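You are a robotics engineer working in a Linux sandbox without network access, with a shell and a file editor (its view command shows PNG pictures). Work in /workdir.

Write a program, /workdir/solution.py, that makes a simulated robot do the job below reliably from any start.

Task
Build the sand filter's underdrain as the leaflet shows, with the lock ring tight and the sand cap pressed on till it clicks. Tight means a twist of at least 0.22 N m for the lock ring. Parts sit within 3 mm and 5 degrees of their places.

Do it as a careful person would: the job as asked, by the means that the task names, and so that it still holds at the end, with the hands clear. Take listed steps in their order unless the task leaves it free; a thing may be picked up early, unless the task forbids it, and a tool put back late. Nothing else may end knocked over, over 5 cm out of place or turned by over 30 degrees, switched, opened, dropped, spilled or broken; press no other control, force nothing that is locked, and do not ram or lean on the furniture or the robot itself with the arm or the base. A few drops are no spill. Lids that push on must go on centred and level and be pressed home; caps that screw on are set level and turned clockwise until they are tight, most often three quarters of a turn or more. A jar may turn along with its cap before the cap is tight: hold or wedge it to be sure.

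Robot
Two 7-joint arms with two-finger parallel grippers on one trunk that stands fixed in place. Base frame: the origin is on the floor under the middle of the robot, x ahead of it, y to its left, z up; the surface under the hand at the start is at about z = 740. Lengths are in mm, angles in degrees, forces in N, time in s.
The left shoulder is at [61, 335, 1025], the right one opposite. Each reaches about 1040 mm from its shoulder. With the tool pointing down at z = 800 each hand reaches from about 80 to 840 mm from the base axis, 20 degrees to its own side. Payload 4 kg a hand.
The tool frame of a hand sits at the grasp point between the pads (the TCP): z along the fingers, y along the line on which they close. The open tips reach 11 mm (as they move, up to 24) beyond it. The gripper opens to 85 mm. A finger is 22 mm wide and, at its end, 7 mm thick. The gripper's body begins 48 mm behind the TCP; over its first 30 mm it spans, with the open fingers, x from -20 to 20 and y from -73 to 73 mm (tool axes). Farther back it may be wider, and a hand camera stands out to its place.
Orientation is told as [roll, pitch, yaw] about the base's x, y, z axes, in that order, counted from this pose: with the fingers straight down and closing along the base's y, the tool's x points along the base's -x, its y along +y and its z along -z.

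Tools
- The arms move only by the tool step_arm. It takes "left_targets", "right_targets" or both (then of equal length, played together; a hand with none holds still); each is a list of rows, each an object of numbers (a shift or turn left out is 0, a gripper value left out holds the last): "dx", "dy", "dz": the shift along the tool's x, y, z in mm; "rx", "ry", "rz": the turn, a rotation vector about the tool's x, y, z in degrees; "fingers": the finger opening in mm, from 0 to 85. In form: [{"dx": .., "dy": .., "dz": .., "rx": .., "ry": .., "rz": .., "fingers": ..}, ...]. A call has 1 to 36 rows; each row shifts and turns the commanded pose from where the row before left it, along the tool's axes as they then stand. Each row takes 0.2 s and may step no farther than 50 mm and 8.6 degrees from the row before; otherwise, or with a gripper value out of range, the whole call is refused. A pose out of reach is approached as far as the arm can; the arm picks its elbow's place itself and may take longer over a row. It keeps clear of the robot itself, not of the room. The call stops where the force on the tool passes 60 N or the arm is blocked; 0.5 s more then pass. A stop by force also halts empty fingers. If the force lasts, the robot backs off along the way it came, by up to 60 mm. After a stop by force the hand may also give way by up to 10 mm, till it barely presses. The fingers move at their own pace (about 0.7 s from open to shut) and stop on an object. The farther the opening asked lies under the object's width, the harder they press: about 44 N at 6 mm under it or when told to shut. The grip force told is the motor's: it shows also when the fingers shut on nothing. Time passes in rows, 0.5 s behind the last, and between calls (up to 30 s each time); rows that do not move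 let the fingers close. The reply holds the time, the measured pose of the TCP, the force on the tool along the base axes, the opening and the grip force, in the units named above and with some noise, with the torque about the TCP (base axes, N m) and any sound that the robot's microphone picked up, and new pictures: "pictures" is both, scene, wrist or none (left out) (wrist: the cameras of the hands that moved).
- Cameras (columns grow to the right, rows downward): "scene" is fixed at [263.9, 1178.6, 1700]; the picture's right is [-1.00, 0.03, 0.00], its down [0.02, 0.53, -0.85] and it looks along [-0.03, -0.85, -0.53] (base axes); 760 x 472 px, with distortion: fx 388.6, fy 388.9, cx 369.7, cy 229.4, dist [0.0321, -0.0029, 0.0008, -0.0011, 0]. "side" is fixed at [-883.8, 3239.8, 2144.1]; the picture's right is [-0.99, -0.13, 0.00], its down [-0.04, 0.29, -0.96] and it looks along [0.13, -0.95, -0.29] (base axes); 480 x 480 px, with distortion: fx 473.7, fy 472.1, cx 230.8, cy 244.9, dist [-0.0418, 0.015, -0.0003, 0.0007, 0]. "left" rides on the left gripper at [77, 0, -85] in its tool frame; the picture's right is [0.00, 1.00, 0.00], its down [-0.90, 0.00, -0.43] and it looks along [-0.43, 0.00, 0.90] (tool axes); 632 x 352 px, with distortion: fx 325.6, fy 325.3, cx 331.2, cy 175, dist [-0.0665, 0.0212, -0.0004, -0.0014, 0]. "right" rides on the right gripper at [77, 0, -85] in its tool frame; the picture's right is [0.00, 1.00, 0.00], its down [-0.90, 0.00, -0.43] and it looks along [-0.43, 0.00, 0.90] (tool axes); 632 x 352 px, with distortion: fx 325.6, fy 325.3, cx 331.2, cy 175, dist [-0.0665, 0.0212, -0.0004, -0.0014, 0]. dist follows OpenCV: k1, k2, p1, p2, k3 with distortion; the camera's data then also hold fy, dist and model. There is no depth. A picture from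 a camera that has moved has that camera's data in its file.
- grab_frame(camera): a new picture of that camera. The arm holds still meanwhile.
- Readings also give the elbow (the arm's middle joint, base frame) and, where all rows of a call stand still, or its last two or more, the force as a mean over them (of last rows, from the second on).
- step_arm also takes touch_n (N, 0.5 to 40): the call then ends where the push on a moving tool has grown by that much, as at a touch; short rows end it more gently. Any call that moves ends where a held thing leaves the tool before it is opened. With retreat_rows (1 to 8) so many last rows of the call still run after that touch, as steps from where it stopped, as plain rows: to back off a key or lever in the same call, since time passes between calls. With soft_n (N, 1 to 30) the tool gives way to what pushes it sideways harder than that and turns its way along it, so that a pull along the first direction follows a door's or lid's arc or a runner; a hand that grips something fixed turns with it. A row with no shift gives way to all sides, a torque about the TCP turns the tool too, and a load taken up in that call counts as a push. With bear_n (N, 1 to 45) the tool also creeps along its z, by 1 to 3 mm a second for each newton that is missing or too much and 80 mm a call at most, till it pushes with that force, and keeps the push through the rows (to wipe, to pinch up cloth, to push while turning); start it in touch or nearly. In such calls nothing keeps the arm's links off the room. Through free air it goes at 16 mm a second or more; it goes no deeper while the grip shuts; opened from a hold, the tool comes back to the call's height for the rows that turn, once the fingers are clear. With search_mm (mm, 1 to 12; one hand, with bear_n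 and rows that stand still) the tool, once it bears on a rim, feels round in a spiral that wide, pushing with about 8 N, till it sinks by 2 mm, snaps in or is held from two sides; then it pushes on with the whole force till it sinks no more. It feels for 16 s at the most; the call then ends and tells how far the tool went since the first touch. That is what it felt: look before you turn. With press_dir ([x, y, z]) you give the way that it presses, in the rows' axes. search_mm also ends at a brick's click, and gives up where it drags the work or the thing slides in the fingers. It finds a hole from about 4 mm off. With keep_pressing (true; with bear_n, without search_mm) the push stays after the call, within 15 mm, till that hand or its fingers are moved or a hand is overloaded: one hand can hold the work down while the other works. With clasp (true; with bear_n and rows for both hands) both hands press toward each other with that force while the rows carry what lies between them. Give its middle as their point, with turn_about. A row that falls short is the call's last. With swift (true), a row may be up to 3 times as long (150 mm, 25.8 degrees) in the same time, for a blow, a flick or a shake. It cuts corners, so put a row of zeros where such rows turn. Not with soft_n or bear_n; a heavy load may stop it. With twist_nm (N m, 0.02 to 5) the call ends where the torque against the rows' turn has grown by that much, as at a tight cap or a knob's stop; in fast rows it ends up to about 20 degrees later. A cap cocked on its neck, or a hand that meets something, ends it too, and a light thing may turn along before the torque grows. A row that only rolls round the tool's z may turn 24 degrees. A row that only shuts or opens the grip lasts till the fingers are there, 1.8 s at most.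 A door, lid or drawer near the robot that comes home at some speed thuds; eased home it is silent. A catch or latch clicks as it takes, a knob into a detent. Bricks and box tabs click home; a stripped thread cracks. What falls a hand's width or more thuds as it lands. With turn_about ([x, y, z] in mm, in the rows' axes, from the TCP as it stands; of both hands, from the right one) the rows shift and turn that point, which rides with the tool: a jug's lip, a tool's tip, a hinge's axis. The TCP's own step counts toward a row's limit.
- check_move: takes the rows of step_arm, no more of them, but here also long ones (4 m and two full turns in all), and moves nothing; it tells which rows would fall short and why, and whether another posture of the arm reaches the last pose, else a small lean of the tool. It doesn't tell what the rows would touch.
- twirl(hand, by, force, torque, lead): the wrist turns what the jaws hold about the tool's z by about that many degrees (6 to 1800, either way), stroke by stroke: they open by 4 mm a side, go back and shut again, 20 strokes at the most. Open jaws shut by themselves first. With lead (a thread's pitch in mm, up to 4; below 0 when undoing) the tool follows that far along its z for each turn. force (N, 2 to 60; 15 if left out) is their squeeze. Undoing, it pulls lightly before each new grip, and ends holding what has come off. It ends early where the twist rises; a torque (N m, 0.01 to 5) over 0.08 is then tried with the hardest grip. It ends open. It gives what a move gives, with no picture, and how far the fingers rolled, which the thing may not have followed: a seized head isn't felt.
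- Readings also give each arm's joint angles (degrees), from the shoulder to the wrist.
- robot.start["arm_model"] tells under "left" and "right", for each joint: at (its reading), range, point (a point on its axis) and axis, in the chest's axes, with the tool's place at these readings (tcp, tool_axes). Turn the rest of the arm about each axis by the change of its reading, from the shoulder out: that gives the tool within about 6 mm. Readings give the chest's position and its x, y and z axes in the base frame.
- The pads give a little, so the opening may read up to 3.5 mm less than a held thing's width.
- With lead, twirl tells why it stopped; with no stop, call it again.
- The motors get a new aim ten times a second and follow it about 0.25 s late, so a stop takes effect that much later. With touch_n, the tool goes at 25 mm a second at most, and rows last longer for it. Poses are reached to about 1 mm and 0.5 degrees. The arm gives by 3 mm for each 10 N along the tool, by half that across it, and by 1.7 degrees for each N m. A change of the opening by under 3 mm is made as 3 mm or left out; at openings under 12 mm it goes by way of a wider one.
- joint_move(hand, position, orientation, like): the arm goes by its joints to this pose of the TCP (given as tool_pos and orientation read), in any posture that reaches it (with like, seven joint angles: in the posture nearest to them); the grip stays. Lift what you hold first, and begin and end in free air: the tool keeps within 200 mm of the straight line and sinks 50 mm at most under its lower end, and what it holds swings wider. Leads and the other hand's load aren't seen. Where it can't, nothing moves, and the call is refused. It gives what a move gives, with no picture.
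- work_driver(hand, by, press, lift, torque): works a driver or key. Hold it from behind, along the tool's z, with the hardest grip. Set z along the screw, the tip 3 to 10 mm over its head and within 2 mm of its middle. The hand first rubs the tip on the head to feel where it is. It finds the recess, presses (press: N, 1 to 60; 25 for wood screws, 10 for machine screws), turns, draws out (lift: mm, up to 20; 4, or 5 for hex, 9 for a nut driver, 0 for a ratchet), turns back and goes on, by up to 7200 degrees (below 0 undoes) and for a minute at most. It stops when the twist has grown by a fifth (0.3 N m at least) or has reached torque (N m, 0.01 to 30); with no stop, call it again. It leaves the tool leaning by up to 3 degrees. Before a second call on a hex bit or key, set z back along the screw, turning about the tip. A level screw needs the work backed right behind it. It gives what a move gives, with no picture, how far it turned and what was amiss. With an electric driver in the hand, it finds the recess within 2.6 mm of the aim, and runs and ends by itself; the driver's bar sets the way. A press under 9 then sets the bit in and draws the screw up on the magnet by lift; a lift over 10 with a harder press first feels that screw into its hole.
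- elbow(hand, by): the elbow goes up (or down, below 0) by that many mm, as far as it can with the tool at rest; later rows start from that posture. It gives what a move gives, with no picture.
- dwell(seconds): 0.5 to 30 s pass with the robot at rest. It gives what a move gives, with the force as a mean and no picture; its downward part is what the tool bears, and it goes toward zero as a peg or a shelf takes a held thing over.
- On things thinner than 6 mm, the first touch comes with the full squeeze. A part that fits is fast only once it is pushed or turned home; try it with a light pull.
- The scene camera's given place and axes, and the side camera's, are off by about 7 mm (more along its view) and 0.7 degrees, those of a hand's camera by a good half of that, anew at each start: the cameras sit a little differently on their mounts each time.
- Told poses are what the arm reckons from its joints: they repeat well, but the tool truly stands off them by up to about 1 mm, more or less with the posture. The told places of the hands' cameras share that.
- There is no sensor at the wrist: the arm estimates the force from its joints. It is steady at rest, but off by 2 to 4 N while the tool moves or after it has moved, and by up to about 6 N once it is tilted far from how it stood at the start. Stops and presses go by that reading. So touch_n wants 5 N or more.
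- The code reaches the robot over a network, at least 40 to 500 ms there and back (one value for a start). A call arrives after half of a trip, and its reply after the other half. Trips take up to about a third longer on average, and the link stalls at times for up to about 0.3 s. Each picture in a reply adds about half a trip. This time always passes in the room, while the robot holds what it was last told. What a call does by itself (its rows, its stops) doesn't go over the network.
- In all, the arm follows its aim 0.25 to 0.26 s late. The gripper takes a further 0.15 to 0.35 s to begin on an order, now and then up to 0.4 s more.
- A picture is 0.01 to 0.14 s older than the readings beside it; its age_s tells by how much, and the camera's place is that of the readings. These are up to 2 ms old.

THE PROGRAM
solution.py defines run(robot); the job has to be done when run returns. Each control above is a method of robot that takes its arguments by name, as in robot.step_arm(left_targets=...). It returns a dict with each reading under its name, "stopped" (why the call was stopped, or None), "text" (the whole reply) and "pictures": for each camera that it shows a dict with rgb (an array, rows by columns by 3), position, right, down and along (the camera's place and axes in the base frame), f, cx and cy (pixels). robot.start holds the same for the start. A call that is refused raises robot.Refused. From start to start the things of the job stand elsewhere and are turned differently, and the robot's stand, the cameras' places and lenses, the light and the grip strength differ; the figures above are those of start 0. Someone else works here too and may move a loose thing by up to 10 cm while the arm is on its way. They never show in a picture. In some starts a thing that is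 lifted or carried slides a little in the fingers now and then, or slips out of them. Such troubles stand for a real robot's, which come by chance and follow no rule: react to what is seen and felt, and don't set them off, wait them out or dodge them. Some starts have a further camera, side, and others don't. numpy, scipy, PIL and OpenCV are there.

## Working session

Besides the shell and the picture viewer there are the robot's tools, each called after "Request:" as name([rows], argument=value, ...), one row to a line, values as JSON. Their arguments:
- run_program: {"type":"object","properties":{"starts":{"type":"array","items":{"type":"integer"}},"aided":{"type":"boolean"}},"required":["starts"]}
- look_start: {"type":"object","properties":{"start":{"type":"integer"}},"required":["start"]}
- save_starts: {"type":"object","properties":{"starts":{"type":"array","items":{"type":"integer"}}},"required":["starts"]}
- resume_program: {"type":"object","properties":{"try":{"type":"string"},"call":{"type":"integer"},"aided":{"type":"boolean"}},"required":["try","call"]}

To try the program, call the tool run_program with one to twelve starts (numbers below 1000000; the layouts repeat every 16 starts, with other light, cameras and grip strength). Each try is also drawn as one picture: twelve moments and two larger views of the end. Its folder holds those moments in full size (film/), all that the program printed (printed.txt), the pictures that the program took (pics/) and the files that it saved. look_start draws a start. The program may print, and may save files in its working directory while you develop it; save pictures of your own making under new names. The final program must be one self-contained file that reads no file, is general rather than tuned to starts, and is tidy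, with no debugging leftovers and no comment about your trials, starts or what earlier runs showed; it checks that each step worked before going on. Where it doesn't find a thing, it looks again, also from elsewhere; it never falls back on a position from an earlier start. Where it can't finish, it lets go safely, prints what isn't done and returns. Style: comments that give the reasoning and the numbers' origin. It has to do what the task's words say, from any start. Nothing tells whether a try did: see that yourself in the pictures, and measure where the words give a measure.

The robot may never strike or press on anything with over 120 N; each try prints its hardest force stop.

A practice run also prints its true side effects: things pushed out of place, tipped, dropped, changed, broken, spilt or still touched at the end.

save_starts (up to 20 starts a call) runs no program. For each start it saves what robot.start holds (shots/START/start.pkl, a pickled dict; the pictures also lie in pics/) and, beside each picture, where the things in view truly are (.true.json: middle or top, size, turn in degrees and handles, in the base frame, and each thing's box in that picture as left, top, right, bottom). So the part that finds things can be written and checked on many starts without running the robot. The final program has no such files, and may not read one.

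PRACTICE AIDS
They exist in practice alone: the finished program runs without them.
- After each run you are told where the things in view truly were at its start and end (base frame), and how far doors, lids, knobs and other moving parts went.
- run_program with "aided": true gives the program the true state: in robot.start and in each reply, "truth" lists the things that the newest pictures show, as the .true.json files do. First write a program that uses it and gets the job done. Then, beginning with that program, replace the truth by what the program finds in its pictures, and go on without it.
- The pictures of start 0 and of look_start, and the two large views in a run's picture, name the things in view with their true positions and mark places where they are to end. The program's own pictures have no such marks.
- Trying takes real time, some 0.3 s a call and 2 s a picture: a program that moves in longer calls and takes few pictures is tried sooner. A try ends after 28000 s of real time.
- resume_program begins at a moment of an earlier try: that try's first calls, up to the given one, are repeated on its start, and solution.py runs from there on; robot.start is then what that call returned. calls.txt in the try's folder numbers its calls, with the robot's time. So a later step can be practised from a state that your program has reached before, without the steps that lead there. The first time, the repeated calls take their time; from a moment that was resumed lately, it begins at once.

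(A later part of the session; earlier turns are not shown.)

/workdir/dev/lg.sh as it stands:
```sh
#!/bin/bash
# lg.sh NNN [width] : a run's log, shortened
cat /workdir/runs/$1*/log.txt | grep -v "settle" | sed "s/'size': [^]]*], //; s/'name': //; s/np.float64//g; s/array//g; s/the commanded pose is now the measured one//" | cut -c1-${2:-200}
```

```bash
cd /workdir; dev/lg.sh 027_start1 185 | grep -v "  pic \|STATE\|TRUE {'slotted\|closed\|RELOC\|mid \|down \[\|refit" | sed "s/'centre': //; s/'foot_top_z'//" | head -130
```

```text
[432] =========== DROP slotted lateral (90, 50, 0) {'spin': 70, 'az': 150}
[432] PICK slotted lateral [593.6   90.72 754.14] left cost 1.54 rpy [ 0. -0. 81.] twist 74.15
[439]    at grasp 0.94 0.8 shift [0.24 0.32 0.19] [-0.01  0.06 -0.1 ] in tool [ 0.33 -0.47 12.96] q [20.8, 54.7, -6.2, 73.5, 6.5, 52.9, 70.4]
[448] PICK slotted lateral [478.13  98.07 753.44] left cost 12.6 rpy [  0.   0. 122.] twist 29.99
[455]    at grasp 0.96 1.0 shift [-0.03 -0.21 -0.46] [-0.01  0.3  -0.1 ] in tool [29.49  0.15 12.56] q [29.8, 41.7, 3.5, 105.2, -4.0, 33.4, 31.3]
[458]    spot [560.   200.   739.44] pitch -0.2 of -0.2 spin -90 gap 35
[462]    grip [29.49 -0.   12.76] free 0.92 0.72 [0.04 0.21 0.33] [-0.01 -0.32  0.12] 23.7
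[464]    set down 25.7 [561.05 199.79 752.91] wanted [560.   200.   753.45] tilt 89.68
[468] PICK slotted lateral [560.85 199.66 753.44] left cost 4.61 rpy [ 0. -0. 35.] twist 130.04
[473]    at grasp 0.93 0.88 shift [-0.34  0.1  -0.35] [-0.   -0.64  0.05] in tool [-0.17 -0.49 13.36] q [2.7, 49.3, -19.9, 90.7, 22.2, 44.1, 112.6]
[476] INSERT 2 twist 74.22
[478]    grip [-0.29 -0.   13.66] free 0.94 0.64 [ 0.01 -0.21  0.52] [-0.    0.41 -0.17] 23.7
[488]    seated 0.78 0.97 [ 0.79 -0.65  1.25] 0.36
[488] RESULT slotted lateral True ['L', 'L']
[488] =========== DROP hub cover (75, 80, 0) {}
[488] PICK hub cover [ 467.95 -155.88  746.19] left cost 0.11 rpy [  0.  -0. 135.] twist -5.36
[495]    at grasp 0.76 0.87 shift [ 0.1   0.16 -0.41] [ 0.01 -0.75 -0.  ] in tool [ 0.25  0.78 26.86] q [51.7, 59.7, 4.3, 61.1, -4.0, 59.4, -2.5]
[518]    locate hub cover [([518.32, -97.37, 774.44])] [(0.94), (0.7), (0.94), (0.89)]
[518]    located [512.22 -81.05 762.26] tilt 21.46 yaw -47.01 low 0.34
[518]       TRUE {'hub cover', [511.0, -82.0, 763.0], 'yaw': 23.0, 'tilt': 22, : [735.0, 792.0]}
[518] PICK hub cover [512.22 -81.05 762.26] left cost 41.26 rpy [ -6. -13. 148.] twist -12.19
[528]    at grasp 0.88 0.78 shift [0.27 0.32 0.29] [-0.03  0.15  0.  ] in tool [-1.61  0.1  28.1 ] q [43.5, 70.0, -0.4, 35.8, 3.1, 89.3, -11.2]
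[530]    spot [ 460.   -160.    739.44] pitch 7.54 of 7.54 spin 0 gap 35
[532]    grip [-1.62  0.   28.62] free 0.93 0.76 [-0.   -0.45  0.08] [ 0.  -0.5 -0. ] 51.7
[535]    set down 24.5 [ 460.29 -159.81  740.73] wanted [ 460.   -160.    739.44] tilt 0.58
[554]    locate hub cover [] [(0.88)]
[554]    located [ 458.98 -160.26  746.81] tilt 0.0 yaw 0.0 low 0.0
[554]       TRUE {'hub cover', [459.0, -160.0, 747.0], 'yaw': 21.0, 'tilt': 0, : [740.0, 754.0]}
[554]       TRUE {'hub cover', [459.0, -160.0, 747.0], 'yaw': 21.0, 'tilt': 0, : [740.0, 754.0]}
[554] RESULT hub cover True ['S', 'R(cover 21)', 'S']
[554] =========== DROP sealing ring (80, 80, 0) {}
[554] PICK sealing ring [ 521.2  -385.75  743.81] right cost 0.08 rpy [  0.  -0. 180.] twist -4.03
[563]    at grasp 0.92 0.76 shift [-0.3   0.44  0.28] [-0.02 -1.33 -0.  ] in tool [ 0.2  19.12 26.07] q [-16.6, 44.4, -18.1, 102.6, 21.2, 36.2, -13.9]
[583]    locate sealing ring [([563.82, -84.28, 775.06])] [(0.96), (0.65)]
[583]    located [557.19 -85.37 762.27] tilt 51.9 yaw 175.69 low 0.24
[583]       TRUE {'sealing ring', [557.0, -85.0, 762.0], 'yaw': -23.0, 'tilt': 52, : [736.0, 788.0]}
[583] DRAG sealing ring [557.19 -85.37 762.27] [-57.96 -15.53   0.  ] 9.31
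[610]    locate sealing ring [([546.02, -92.34, 775.06])] [(0.63), (0.94), (0.94), (0.75), (0.75)]
[610]    located [542.8  -85.37 757.09] tilt 33.73 yaw 175.75 low 0.05
[610]       TRUE {'sealing ring', [543.0, -85.0, 757.0], 'yaw': -18.0, 'tilt': 33, : [737.0, 777.0]}
[610] PICK sealing ring [542.8  -85.37 757.09] right cost 76.45 rpy [  8.   5. -16.] twist -153.69
[621]    call elbow {'by': 65.6577202097842} [ 551.7 -122.4  843.9] [5.5, 43.5, -20.6, 85.4, 6.1, 52.0, 139.2] F [-0.6  1.6  0. ] 
[625]    at grasp 0.86 0.66 shift [-0.1   0.43  0.06] [ 0.    2.32 -0.3 ] in tool [-10.98  18.11  25.87] q [7.1, 48.9, -19.8, 90.2, 5.7, 42.5, 139.2]
[627]    spot [ 560.   -200.    740.06] pitch 37.71 of 37.71 spin 120 gap 35
[637]    grip [-10.96  19.1   25.88] free 0.59 0.49 [-0.9   1.31  0.68] [-0.   1.3  0. ] 8.0
[640]    set down 25.2 [ 560.77 -200.15  738.85] wanted [ 560.   -200.    740.06] tilt 1.53
[653]    locate sealing ring [] [(0.92)]
[653]    located [ 558.86 -200.26  743.81] tilt 0.0 yaw 0.0 low 0.0
[653]       TRUE {'sealing ring', [559.0, -200.0, 744.0], 'yaw': 105.0, 'tilt': 0, : [740.0, 748.0]}
[653]       TRUE {'sealing ring', [559.0, -200.0, 744.0], 'yaw': 105.0, 'tilt': 0, : [740.0, 748.0]}
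[653] RESULT sealing ring True ['S', 'R( ring 52)', 'S', 'R( ring 34)', 'S']
[653] =========== DROP lock ring (95, 80, 0) {}
[653] PICK lock ring [ 655.66 -509.7   748.06] right cost 0.03 rpy [  0.  -0. 165.] twist -1.34
[663]    at grasp 0.85 1.0 shift [-0.33  0.35  0.65] [ 0.  -0.9 -0. ] in tool [-0.3  -0.42 23.54] q [0.5, 62.9, 39.7, 65.5, -39.1, 64.2, 24.7]
[684]    locate lock ring [([ 575.22, -111.46,  780.06])] [(0.92), (0.92), (0.91)]
[684]    located [ 577.31 -118.75  763.19] tilt 37.94 yaw -4.8 low -0.24
[684]       TRUE {'lock ring', [577.0, -119.0, 763.0], 'yaw': -17.0, 'tilt': 38, : [737.0, 790.0]}
[684] PICK lock ring [ 577.31 -118.75  763.19] right cost 67.61 rpy [ -26.    1. -147.] twist -38.59
[694]    at grasp 0.98 0.9 shift [-0.01 -0.03 -0.13] [-0.   -0.99 -0.11] in tool [-3.97 -0.41 22.54] q [23.3, 58.9, 29.6, 73.8, -50.4, 73.5, 54.5]
[697]    spot [ 660.   -180.    740.06] pitch 29.81 of 29.81 spin 30 gap 35
[700]    grip [-4.27  0.   22.78] free 0.9 0.82 [ 0.93  0.21 -0.53] [ 0.01 -0.34  0.01] 55.6
[704]    set down 24.1 [ 660.7  -179.32  741.68] wanted [ 660.   -180.    740.06] tilt 0.06
[719]    locate lock ring [] [(0.86)]
[719]    located [ 660.62 -179.78  748.06] tilt 0.0 yaw 0.0 low 0.0
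[719]       TRUE {'lock ring', [661.0, -179.0, 748.0], 'yaw': 9.0, 'tilt': 0, : [740.0, 756.0]}
[719]       TRUE {'lock ring', [661.0, -179.0, 748.0], 'yaw': 9.0, 'tilt': 0, : [740.0, 756.0]}
[719] RESULT lock ring True ['S', 'R( ring 38)', 'S']
[719] =========== DROP standpipe (260, 50, 20) {'az': -100}
[719] PICK standpipe [ 827.03 -141.71  827.56] right cost 48.03 rpy [   0.   24. -165.] twist -1.45
[730]    at grasp 0.83 1.0 shift [ 0.59  0.01 -0.1 ] [0.   0.05 0.05] in tool [-60.24  -0.71 146.61] q [26.9, 60.2, 40.8, 47.0, -42.7, 59.0, 19.4]
[752]    locate standpipe [] [(0.94)]
[752]    located [ 527.86 -279.99  827.56] tilt 0.0 yaw 0.0 low 0.0
[752]       TRUE {'standpipe', [528.0, -280.0, 827.0], 'yaw': 120.0, 'tilt': 0, : [740.0, 915.0]}
[752]       TRUE {'standpipe', [528.0, -280.0, 827.0], 'yaw': 120.0, 'tilt': 0, : [740.0, 915.0]}
[752] RESULT standpipe True ['S']
[752] =========== DROP sand cap (230, 170, 45) {}
[752] PICK sand cap [ 487.87 -253.56  751.46] right cost 48.58 rpy [  0. -24. -15.] twist -29.15
[768]    at grasp 1.0 1.0 shift [-0.37  0.12  0.39] [-0.    0.69  0.07] in tool [ 7.75  0.13 28.45] q [39.0, 39.4, 26.2, 131.3, 17.4, -8.0, 126.2]
[777]    follow right {} [ 513.2 -209.4  940.3] F [-2.9  2.1 -1. ] open 55.2 heard: thud
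[789]    locate sand cap [([ 460.77, -255.93,  760.06])] [(0.67), (0.95), (0.93), (0.95), (0.81), (0.75), (0.95), (0.92), (0.74)]
[789]    located [ 460.25 -257.31  751.88] tilt 176.64 yaw 109.92 low 0.07
[789]       TRUE {'sand cap', [460.0, -258.0, 752.0], 'yaw': -117.0, 'tilt': 180, : [740.0, 763.0]}
[789] PICK sand cap [ 460.25 -257.31  751.88] right cost 365.63 rpy [  0. -42. -70.] twist -24.54
[802]    at grasp 0.87 1.0 shift [-0.69  0.01  0.32] [-0.   -0.78  0.2 ] in tool [-5.72 -0.16 10.75] q [55.2, 53.7, 19.6, 109.7, 39.5, 43.9, 34.2]
[805]    spot [ 640.   -380.    740.06] pitch 62.46 of 135.0 spin -30 gap 35
[812]    grip [-5.34  0.   10.65] free 1.0 0.64 [-0.46  0.2   0.53] [ 0.   -0.03 -0.  ] 32.8
[815]    set down 25.8 [ 638.78 -390.25  753.72] wanted [ 638.12 -390.71  755.72] tilt 72.43
[830]    locate sand cap [] [(1.0)]
[830]    located [ 644.97 -359.98  753.09] tilt 147.39 yaw 96.72 low 0.11
[830]       TRUE {'sand cap', [645.0, -360.0, 753.0], 'yaw': -155.0, 'tilt': 147, : [732.0, 774.0]}
[830] PICK sand cap [ 644.97 -359.98  753.09] right cost 263.27 rpy [  0. -42. -83.] twist -49.65
[843]    at grasp 0.86 1.0 shift [-0.3  -0.05 -0.12] [ 0.   -1.81 -0.09] in tool [-7.77  0.26 13.55] q [32.6, 64.5, 28.9, 74.9, 19.2, 54.1, 66.9]
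[846]    spot [ 680.   -420.    740.06] pitch 62.72 of 105.2 spin -30 gap 35
[851]    grip [-7.91  0.   14.17] free 1.0 0.54 [-0.3   0.18  0.51] [-0.    1.83  0.  ] 32.8
[853]    set down 25.6 [ 677.4  -426.4   749.44] wanted [ 676.97 -427.08  751.15] tilt 40.57
[867]    locate sand cap [] [(0.9)]
[867]    located [ 674.81 -434.66  751.46] tilt 0.0 yaw -0.01 low 0.0
[867]       TRUE {'sand cap', [675.0, -434.0, 751.0], 'yaw': 130.0, 'tilt': 0, : [740.0, 763.0]}
[867]       TRUE {'sand cap', [675.0, -434.0, 751.0], 'yaw': 130.0, 'tilt': 0, : [740.0, 763.0]}
[867] RESULT sand cap True ['S', 'R(d cap 177)', 'S', 'R(d cap 147)', 'S']
[867] =========== DROP diffuser shield (230, 170, 55) {}
[867] PICK diffuser shield [480.83 237.84 746.06] right cost 0.13 rpy [   0.   -0. -120.] twist -6.6
[878]    at grasp 0.82 0.85 shift [-1.13  0.33  1.67] [ 0.02 -2.05 -0.  ] in tool [-0.85 -0.19 28.83] q [50.5, 73.0, -13.3, 31.1, 13.3, 76.4, 2.4]
[884]    follow right {} [490.2 188.1 951.1] F [-1.5  2.6 -2.8] open 58.4 heard: thud
[886]       TRUE {'diffuser shield', [474.0, 239.0, 746.0], 'yaw': -46.0, 'tilt': 0, : [740.0, 752.0]}
[886] RESULT diffuser shield True []
[886] =========== DROP diffuser basket (240, 150, 45) {'az': 80}
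[886] PICK diffuser basket [ 765.76 -216.56  756.06] right cost 16.13 rpy [   0.    8. -165.] twist -6.33
[895]    at grasp 0.94 1.0 shift [0.55 0.16 0.  ] [-0.01 -0.68  0.  ] in tool [-8.12  0.67 36.56] q [4.0, 66.4, -14.7, 45.8, 14.5, 61.0, -0.1]
[904]    follow right {} [608.7 227.2 934.5] F [ 1.8  2.9 -4.4] open 79.7 heard: thud
[906] PICK diffuser basket [752.16 253.06 756.06] right cost 385.49 rpy [ -0. -45.  15.] twist -122.67
[916]    at grasp 0.9 1.0 shift [ 0.19 -0.18  0.33] [ 0.   -0.17 -0.11] in tool [-9.19 -0.24 -1.56] q [43.8, 81.6, -19.2, 29.7, 62.8, 41.0, 115.6]
[919]    spot [ 620.   -500.    740.06] pitch 64.52 of 135.08 spin -120 gap 35
[928]    grip [-9.33  0.   -1.42] free 0.8 0.78 [-0.38  0.33  0.82] [-0.03  0.34  0.02] 57.5
[931]    set down 22.8 [ 618.25 -513.69  759.38] wanted [ 616.08 -514.57  759.63] tilt 69.84
[946]    locate diffuser basket [] [(0.86)]
[946]    located [ 623.22 -499.16  765.81] tilt 70.02 yaw 74.01 low 0.94
[946]       TRUE {'diffuser basket', [624.0, -499.0, 765.0], 'yaw': -33.0, 'tilt': 70, : [722.0, 809.0]}
[946] PICK diffuser basket [ 623.22 -499.16  765.81] right cost 53.56 rpy [   0.  -10. -106.] twist -76.76
[955]    call elbow {'by': 63.0326191764525} [ 624.5 -495.1  849.9] [-20.2, 50.0, -18.3, 69.6, 26.1, 65.8, 70.3] F [-0.1  0.4  0.1] 
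[959]    at grasp 0.84 1.0 shift [ 0.45  0.04 -0.18] [0.01 0.92 0.1 ] in tool [-23.11   0.73  21.95] q [-18.9, 55.7, -16.8, 72.0, 27.8, 58.4, 67.7]
[961]    spot [ 620.   -500.    740.06] pitch 59.76 of 59.76 spin 0 gap 35
[964]    grip [-23.43   0.    22.31] free 0.93 0.83 [-0.14  0.17  0.56] [0.01 1.11 0.01] 57.3
[967]    set down 25.9 [ 620.28 -500.15  739.78] wanted [ 620.   -500.    740.06] tilt 0.85
[981]    locate diffuser basket [] [(0.9)]
[981]    located [ 620.4  -499.83  756.06] tilt 0.0 yaw 0.0 low 0.0
[981]       TRUE {'diffuser basket', [620.0, -500.0, 756.0], 'yaw': -57.0, 'tilt': 0, : [740.0, 772.0]}
[981]       TRUE {'diffuser basket', [620.0, -500.0, 756.0], 'yaw': -57.0, 'tilt': 0, : [740.0, 772.0]}
[981] RESULT diffuser basket True ['R(asket 180)', 'S', 'R(asket 70)', 'S']
[981] =========== DROP slotted lateral (35, 80, 0) {'spin': 40, 'az': 20}
```

```bash
cd /workdir && wc -l src/*.py && cat dev/build.sh dev/resume.sh dev/lg.sh && ls runs | tail -8
```

```text
    98 src/10_geometry.py
    98 src/20_mesh.py
   131 src/30_parts.py
   373 src/40_vision.py
   231 src/50_arm.py
   209 src/60_world.py
    72 src/65_grasps.py
   312 src/70_hands.py
   616 src/80_job.py
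  2140 total
#!/bin/bash
# build.sh [main file]  -> dev build with logging
cd /workdir; cat src/*.py dev/debug.py ${1:-/dev/null} > solution.py; python3 -c "import solution" && rm -f log.txt && wc -l solution.py
#!/bin/bash
# resume.sh runs/NNN_startS/name.state main.py : dev build whose RESUME(robot) gives the Job at that state
cd /workdir; python3 - "$1" > /tmp/res.py <<'PY'
import sys,base64,pickle
am=pickle.load(open('/workdir/shots/0/start.pkl','rb'))['arm_model']
print("import base64 as _b64\n_S=%r\n_AM=%r"%(base64.b64encode(open(sys.argv[1],'rb').read()),am))
print("def RESUME(robot):\n    robot.start.setdefault('arm_model',_AM); j=Job(robot); load_state(j,_pk.loads(_b64.b64decode(_S))); return j")
PY
cat $2 >> /tmp/res.py; dev/build.sh /tmp/res.py
#!/bin/bash
# lg.sh NNN [width] : a run's log, shortened
cat /workdir/runs/$1*/log.txt | grep -v "settle" | sed "s/'size': [^]]*], //; s/'name': //; s/np.float64//g; s/array//g; s/the commanded pose is now the measured one//" | cut -c1-${2:-200}
022_start3
023_start3
024_start0
024_start1
025_start1
026_start2
026_start4
027_start1
```

```bash
cd /workdir && cat src/10_geometry.py src/20_mesh.py src/30_parts.py
```

```text
import re
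from collections import namedtuple
from itertools import islice, product

import numpy as np
import cv2
from scipy.optimize import least_squares
from scipy.spatial import ConvexHull


# ---------------------------------------------------------------------------
# Geometry. Lengths are in mm, angles in degrees, poses are 4 x 4 matrices.
# ---------------------------------------------------------------------------

X, Y, Z = np.eye(3)
DOWN = np.diag([-1.0, 1.0, -1.0])       # tool axes at orientation [0, 0, 0]


def norm(v):
    return float(np.linalg.norm(v))


def unit(v):
    return np.asarray(v, float) / max(norm(v), 1e-12)


def wrap(angle, period=360.0):
    return (angle + period / 2) % period - period / 2


def turn(vector):
    """Rotation matrix of a rotation vector."""
    return cv2.Rodrigues(np.radians(np.asarray(vector, float)))[0]


def turn_vector(rotation):
    return np.degrees(cv2.Rodrigues(np.ascontiguousarray(rotation))[0].ravel())


def angle_between(a, b):
    return float(np.degrees(np.arctan2(norm(np.cross(a, b)), np.dot(a, b))))


def swing(a, b):
    """The shortest rotation that takes direction a to direction b."""
    return turn(unit(np.cross(a, b)) * angle_between(a, b))


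def heading(v):
    return float(np.degrees(np.arctan2(v[1], v[0])))


def level(angle):
    """The level unit vector with this heading."""
    return np.array([np.cos(np.radians(angle)), np.sin(np.radians(angle)), 0.0])


def pose(position=(0, 0, 0), rotation=np.eye(3)):
    result = np.eye(4)
    result[:3, :3], result[:3, 3] = rotation, position
    return result


def inverse(p):
    return pose(-p[:3, :3].T @ p[:3, 3], p[:3, :3].T)


def carry(p, points):
    """Points given in the frame p, told in p's parent frame."""
    return np.asarray(points, float) @ p[:3, :3].T + p[:3, 3]


def shifted(p, by):
    return pose(p[:3, 3] + by, p[:3, :3])


def blend(a, b, share):
    """The pose that lies this share of the way from a to b."""
    vector = turn_vector(b[:3, :3] @ a[:3, :3].T)
    return pose(a[:3, 3] + share * (b[:3, 3] - a[:3, 3]), turn(share * vector) @ a[:3, :3])


def alike(a, b, distance, angle):
    """Whether two poses lie within this distance and angle of each other."""
    off = inverse(a) @ b
    return norm(off[:3, 3]) < distance and norm(turn_vector(off[:3, :3])) < angle


def from_rpy(roll, pitch, yaw):
    return turn(Z * yaw) @ turn(Y * pitch) @ turn(X * roll) @ DOWN


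def to_rpy(rotation):
    m = rotation @ DOWN
    angles = np.arctan2(m[2, 1], m[2, 2]), -np.arcsin(np.clip(m[2, 0], -1, 1)), np.arctan2(m[1, 0], m[0, 0])
    return [float(a) for a in np.degrees(angles)]


# ---------------------------------------------------------------------------
# Shapes: triangle meshes whose edges can be matched against a picture.
# ---------------------------------------------------------------------------

def lathe(profile, sides=40):
    """A solid turned about z from a closed, counter-clockwise (radius, z) outline."""
    angles = (np.arange(sides) + 0.5) * 2 * np.pi / sides
    points = np.array([[r * np.cos(a), r * np.sin(a), z] for r, z in profile for a in angles])
    faces = []
    for i in range(len(profile)):
        j = (i + 1) % len(profile)
        for k in range(sides):
            m = (k + 1) % sides
            a, b, c, d = i * sides + k, i * sides + m, j * sides + m, j * sides + k
            if profile[i][0] > 0:
                faces.append((a, b, c))
            if profile[j][0] > 0:
                faces.append((a, c, d))
    return points, np.array(faces)


def rod(radius, start, end, sides=24):
    return lathe([(0, start), (radius, start), (radius, end), (0, end)], sides)


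def hull(points):
    points = np.array(points, float)
    solid = ConvexHull(points)
    faces = solid.simplices.copy()
    a, b, c = (points[faces[:, i]] for i in range(3))
    inward = np.sum(np.cross(b - a, c - a) * solid.equations[:, :3], 1) < 0
    faces[inward] = faces[inward, ::-1]
    return points, faces


def box(xs, ys, zs):
    return hull([(x, y, z) for x in xs for y in ys for z in zs])


class Mesh:
    """A union of solids, with the two faces that meet at each edge."""

    def __init__(self, *solids):
        starts = np.cumsum([0] + [len(points) for points, _ in solids])
        self.points = np.vstack([points for points, _ in solids])
        self.faces = np.vstack([faces + start for (_, faces), start in zip(solids, starts)])
        a, b, c = (self.points[self.faces[:, i]] for i in range(3))
        self.normals = np.cross(b - a, c - a)
        self.normals /= np.linalg.norm(self.normals, axis=1, keepdims=True)
        owner = {(f[i], f[(i + 1) % 3]): n for n, f in enumerate(self.faces.tolist()) for i in range(3)}
        pairs = np.array([(i, j, n, owner[j, i]) for (i, j), n in owner.items() if i < j and (j, i) in owner])
        bend = np.sum(self.normals[pairs[:, 2]] * self.normals[pairs[:, 3]], 1)
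        real = bend < 0.9999
        self.edges, self.sides = pairs[real, :2], pairs[real, 2:]
        self.sharp = bend[real] < 0.5          # a bend over 60 degrees shows in the shading

    def cloud(self, spacing):
        """Points about spacing apart all over the surface."""
        points = []
        for a, b, c in self.points[self.faces]:
            n = int(max(norm(b - a), norm(c - a), norm(c - b)) / spacing) + 1
            u, v = np.triu_indices(n + 1)
            points.append(a + np.outer(u / n, b - a) + np.outer(1 - v / n, c - a))
        points = np.vstack(points)
        # Of the points in each cell the outermost is kept, so that the cloud is no smaller than the thing.
        points = points[np.argsort(-np.linalg.norm(points - points.mean(0), axis=1))]
        return points[np.unique(np.round(points / spacing), axis=0, return_index=True)[1]]

    def facing(self, eye):
        return np.sum(self.normals * (eye - self.points[self.faces[:, 0]]), 1) > 1e-6

    def outline(self, eye, spacing):
        """Points and directions along the edges that may show from eye, and which of them are contours."""
        front = self.facing(eye)[self.sides]
        contour = front[:, 0] != front[:, 1]
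        use = contour | (self.sharp & front[:, 0])
        a, b = self.points[self.edges[use, 0]], self.points[self.edges[use, 1]]
        length = np.linalg.norm(b - a, axis=1)
        counts = np.maximum(1, np.round(length / spacing)).astype(int)
        edge = np.repeat(np.arange(len(a)), counts)
        along = (np.arange(len(edge)) - (np.cumsum(counts) - counts)[edge] + 0.5) / counts[edge]
        return a[edge] + along[:, None] * (b - a)[edge], ((b - a) / length[:, None])[edge], contour[use][edge]

    def hides(self, eye, points, slack=1.0):
        """Which points lie more than slack behind this mesh, seen from eye."""
        corners = self.points[self.faces[self.facing(eye)]] - eye
        corners = corners[np.abs(np.linalg.det(corners)) > 1e-3]
        rays = points - eye
        if not len(corners) or not len(rays):
            return np.zeros(len(rays), bool)
        # A ray passes through a triangle if it is a positive mix of its corners,
        # and ends behind it if the mix adds up to more than 1.
        solve = np.linalg.inv(corners.transpose(0, 2, 1)).astype(np.float32)
        mix = (solve.reshape(-1, 3) @ rays.T.astype(np.float32)).reshape(len(corners), 3, -1)
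        behind = mix.sum(1) > 1 + slack / np.linalg.norm(rays, axis=1)
        return ((mix.min(1) >= 0) & behind).any(0)


# ---------------------------------------------------------------------------
# The parts. Sizes were measured in close pictures. Each has its axis along z;
# z = 0 is the face that goes on first, for a lateral its middle (knob at -50).
# ---------------------------------------------------------------------------

def hub_mesh():
    """A dish with eight notches, 15 wide and chamfered, round a threaded spigot."""
    solids = [lathe([(0, 0), (45, 0), (45, 7), (40, 7), (40, 4), (0, 4)], 48),
              lathe([(0, 4), (16.2, 4), (16.5, 40), (16.5, 61), (16, 64), (14.05, 64), (0, 5)], 32)]
    for notch in range(0, 360, 45):
        corners = []
        for z, half_gap in ((5, 7.5), (21.4, 7.5), (24.3, 9.2)):
            for radius, steps in ((44.9, 4), (40, 2)):
                gap = np.degrees(np.arcsin(half_gap / radius))
                corners += [radius * level(notch + a) + z * Z for a in np.linspace(gap, 45 - gap, steps)]
        solids.append(hull(corners))
    return Mesh(*solids)


def lateral_mesh():
    """Knob, neck, slotted tube and two octagons, 28 across their flats."""
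    corner = 14 / np.cos(np.pi / 8)
    return Mesh(rod(9.25, -50, -46), rod(7, -46.5, -38), rod(corner, -38.3, -32, 8),
                rod(12.3, -32.5, 43), rod(corner, 42.5, 50, 8))


def leaflet_mesh():
    """An A3 board leaning back on a stand; the origin is the middle of its lower edge."""
    board = [(x + back, y, z) for x, z in ((0, 1), (139, 263)) for y in (-210, 210) for back in (0, 3)]
    stand = [(x, y, z) for x, z in ((6, 0), (193, 0), (193, 4), (125, 225)) for y in (-205, 205)]
    return Mesh(hull(board), hull(stand))


class Kind:
    """A sort of thing.

    tilts: the angles of its axis from upright at which it can rest, the usual one first.
    pinches: widths at which the pads can take it, each with the z at which they do; the usual one first.
    tips: how far down it the finger tips go when it stands upright.
    seat: its height over the table when it is built in.
    aside: how far its axis lies off the fingers' middle, if it is taken by its wall."""

    def __init__(self, name, colour, mesh, tilts, period=0, pinches=((0, 0),), tips=0.0, seat=0.0, aside=0.0):
        self.name, self.colour, self.mesh, self.tilts = name, colour, mesh, tilts
        self.pinches, self.width, self.tips, self.seat, self.aside = pinches, pinches[0][0], tips, seat, aside
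        self.period = period                    # degrees after which it looks the same; 0 if round
        low, high = mesh.points.min(0), mesh.points.max(0)
        self.middle = (low + high) / 2
        self.length = high[2] - low[2]
        self.radius = float(np.hypot(mesh.points[:, 0], mesh.points[:, 1]).max())
        self.size = float(np.linalg.norm(mesh.points - self.middle, axis=1).max())
        self.cloud = mesh.cloud(12 if self.size > 100 else 5)

    def laid(self, place, rotation):
        """Its pose with its middle over place, and its lowest point at place's height."""
        position = place - rotation @ self.middle
        position[2] = place[2] - (self.mesh.points @ rotation[2]).min()
        return pose(position, rotation)

    def resting(self, place, tilt, yaw):
        return self.laid(place, turn(Z * yaw) @ turn(Y * tilt))


def ring(*profile, sides=40):
    return Mesh(lathe(profile, sides))


WHITE, GREY, BLACK, RED, ORANGE, YELLOW, GREEN, BLUE, TEAL, HIDDEN = range(10)
HUB = Kind("filter hub", BLACK, hub_mesh(), (0, 180, 119), 45, [(32.5, 48)], tips=36)
LATERAL = Kind("slotted lateral", WHITE, lateral_mesh(), (90, 180), 45, [(24.6, z) for z in (0, -18, 15, 29)])
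COVER = Kind("hub cover", GREY, ring(
    (17.5, 0), (44.3, 0), (44.3, 3.2), (25.8, 5.5), (25.8, 13.5), (17.5, 13.5)),
    (0, 180), pinches=[(51.6, 11)], tips=6.3, seat=24.3)
SEAL = Kind("sealing ring", RED, ring((17.5, 0), (25, 0), (25, 7.5), (17.5, 7.5)),
            (0, 90), pinches=[(11, 6.5)], tips=1.5, seat=38, aside=19.1)
LOCK = Kind("lock ring", BLUE, ring((17.4, 0), (27.8, 0), (27.8, 16), (17.4, 16)),
            (0, 90), pinches=[(55.6, 8)], tips=3, seat=46)
PIPE = Kind("standpipe", WHITE, ring(
    (10, 0), (12.5, 0), (12.5, 113), (16.3, 113), (16.3, 116), (12.5, 116), (12.5, 175), (10, 175), sides=32),
    (0, 88, 180), pinches=[(25, z) for z in (90, 60, 140)], tips=132, seat=34)
BASKET = Kind("diffuser basket", BLACK, ring(
    (13.3, 0), (19, 0), (19, 3), (27.5, 22), (28.6, 22), (28.6, 32), (25.2, 32), (25.2, 22), (16.5, 3), (13.3, 3)),
    (0, 180, 66, 90), pinches=[(57.2, 27), (57.2, 24)], tips=16, seat=149)
SHIELD = Kind("diffuser shield", GREEN, ring((13.2, 0), (29, 0), (29, 2), (17.7, 4), (17.7, 12), (13.2, 12)),
              (0, 180), pinches=[(35.4, 9), (58, 1)], tips=4.8, seat=181)
CAP = Kind("sand cap", ORANGE, ring(
    (13, 0), (16.5, 0), (16.5, 16), (6.4, 22.8), (0, 22.8), (0, 14), (13, 14), sides=32),
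    (0, 90, 146, 180), pinches=[(33, 8)], tips=3, seat=197.5)
HOLDER = Kind("pipe holder", YELLOW, ring((0, 0), (36, 0), (36, 5), (20, 5), (20, 26), (14, 26), (14, 5), (0, 5)), (0,))
LEAFLET = Kind("leaflet", WHITE, leaflet_mesh(), (0,), 360)
MOUTH = Kind("spigot's mouth", BLACK, Mesh(rod(14.05, 63.9, 64, 64)), (0,))
PARTS = (HUB, LATERAL, COVER, SEAL, LOCK, PIPE, BASKET, SHIELD, CAP)      # in the leaflet's order


class Thing:
    """A thing on the table, as last seen."""

    def __init__(self, kind, at):
        self.kind, self.pose = kind, at
        self.built_in = False
        self.doubt = 0.0                        # how far it may lie from its pose

    @property
    def middle(self):
        return carry(self.pose, self.kind.middle)

    @property
    def axis(self):
        return self.pose[:3, 2]

    @property
    def cloud(self):
        return carry(self.pose, self.kind.cloud)

    @property
    def tilt(self):
        return angle_between(self.axis, Z)

    @property
    def yaw(self):
        return heading(self.axis if self.tilt > 20 else self.pose[:3, 0])

    def ready(self, table, angle=1.0, height=0.5):
        """Whether it rests on the table in its usual way."""
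        return (abs(self.tilt - self.kind.tilts[0]) < angle
                and abs(carry(self.pose, self.kind.mesh.points)[:, 2].min() - table) < height)

    def settle(self, table):
        self.pose = self.kind.resting(np.append(self.middle[:2], table), self.kind.tilts[0], self.yaw)
```

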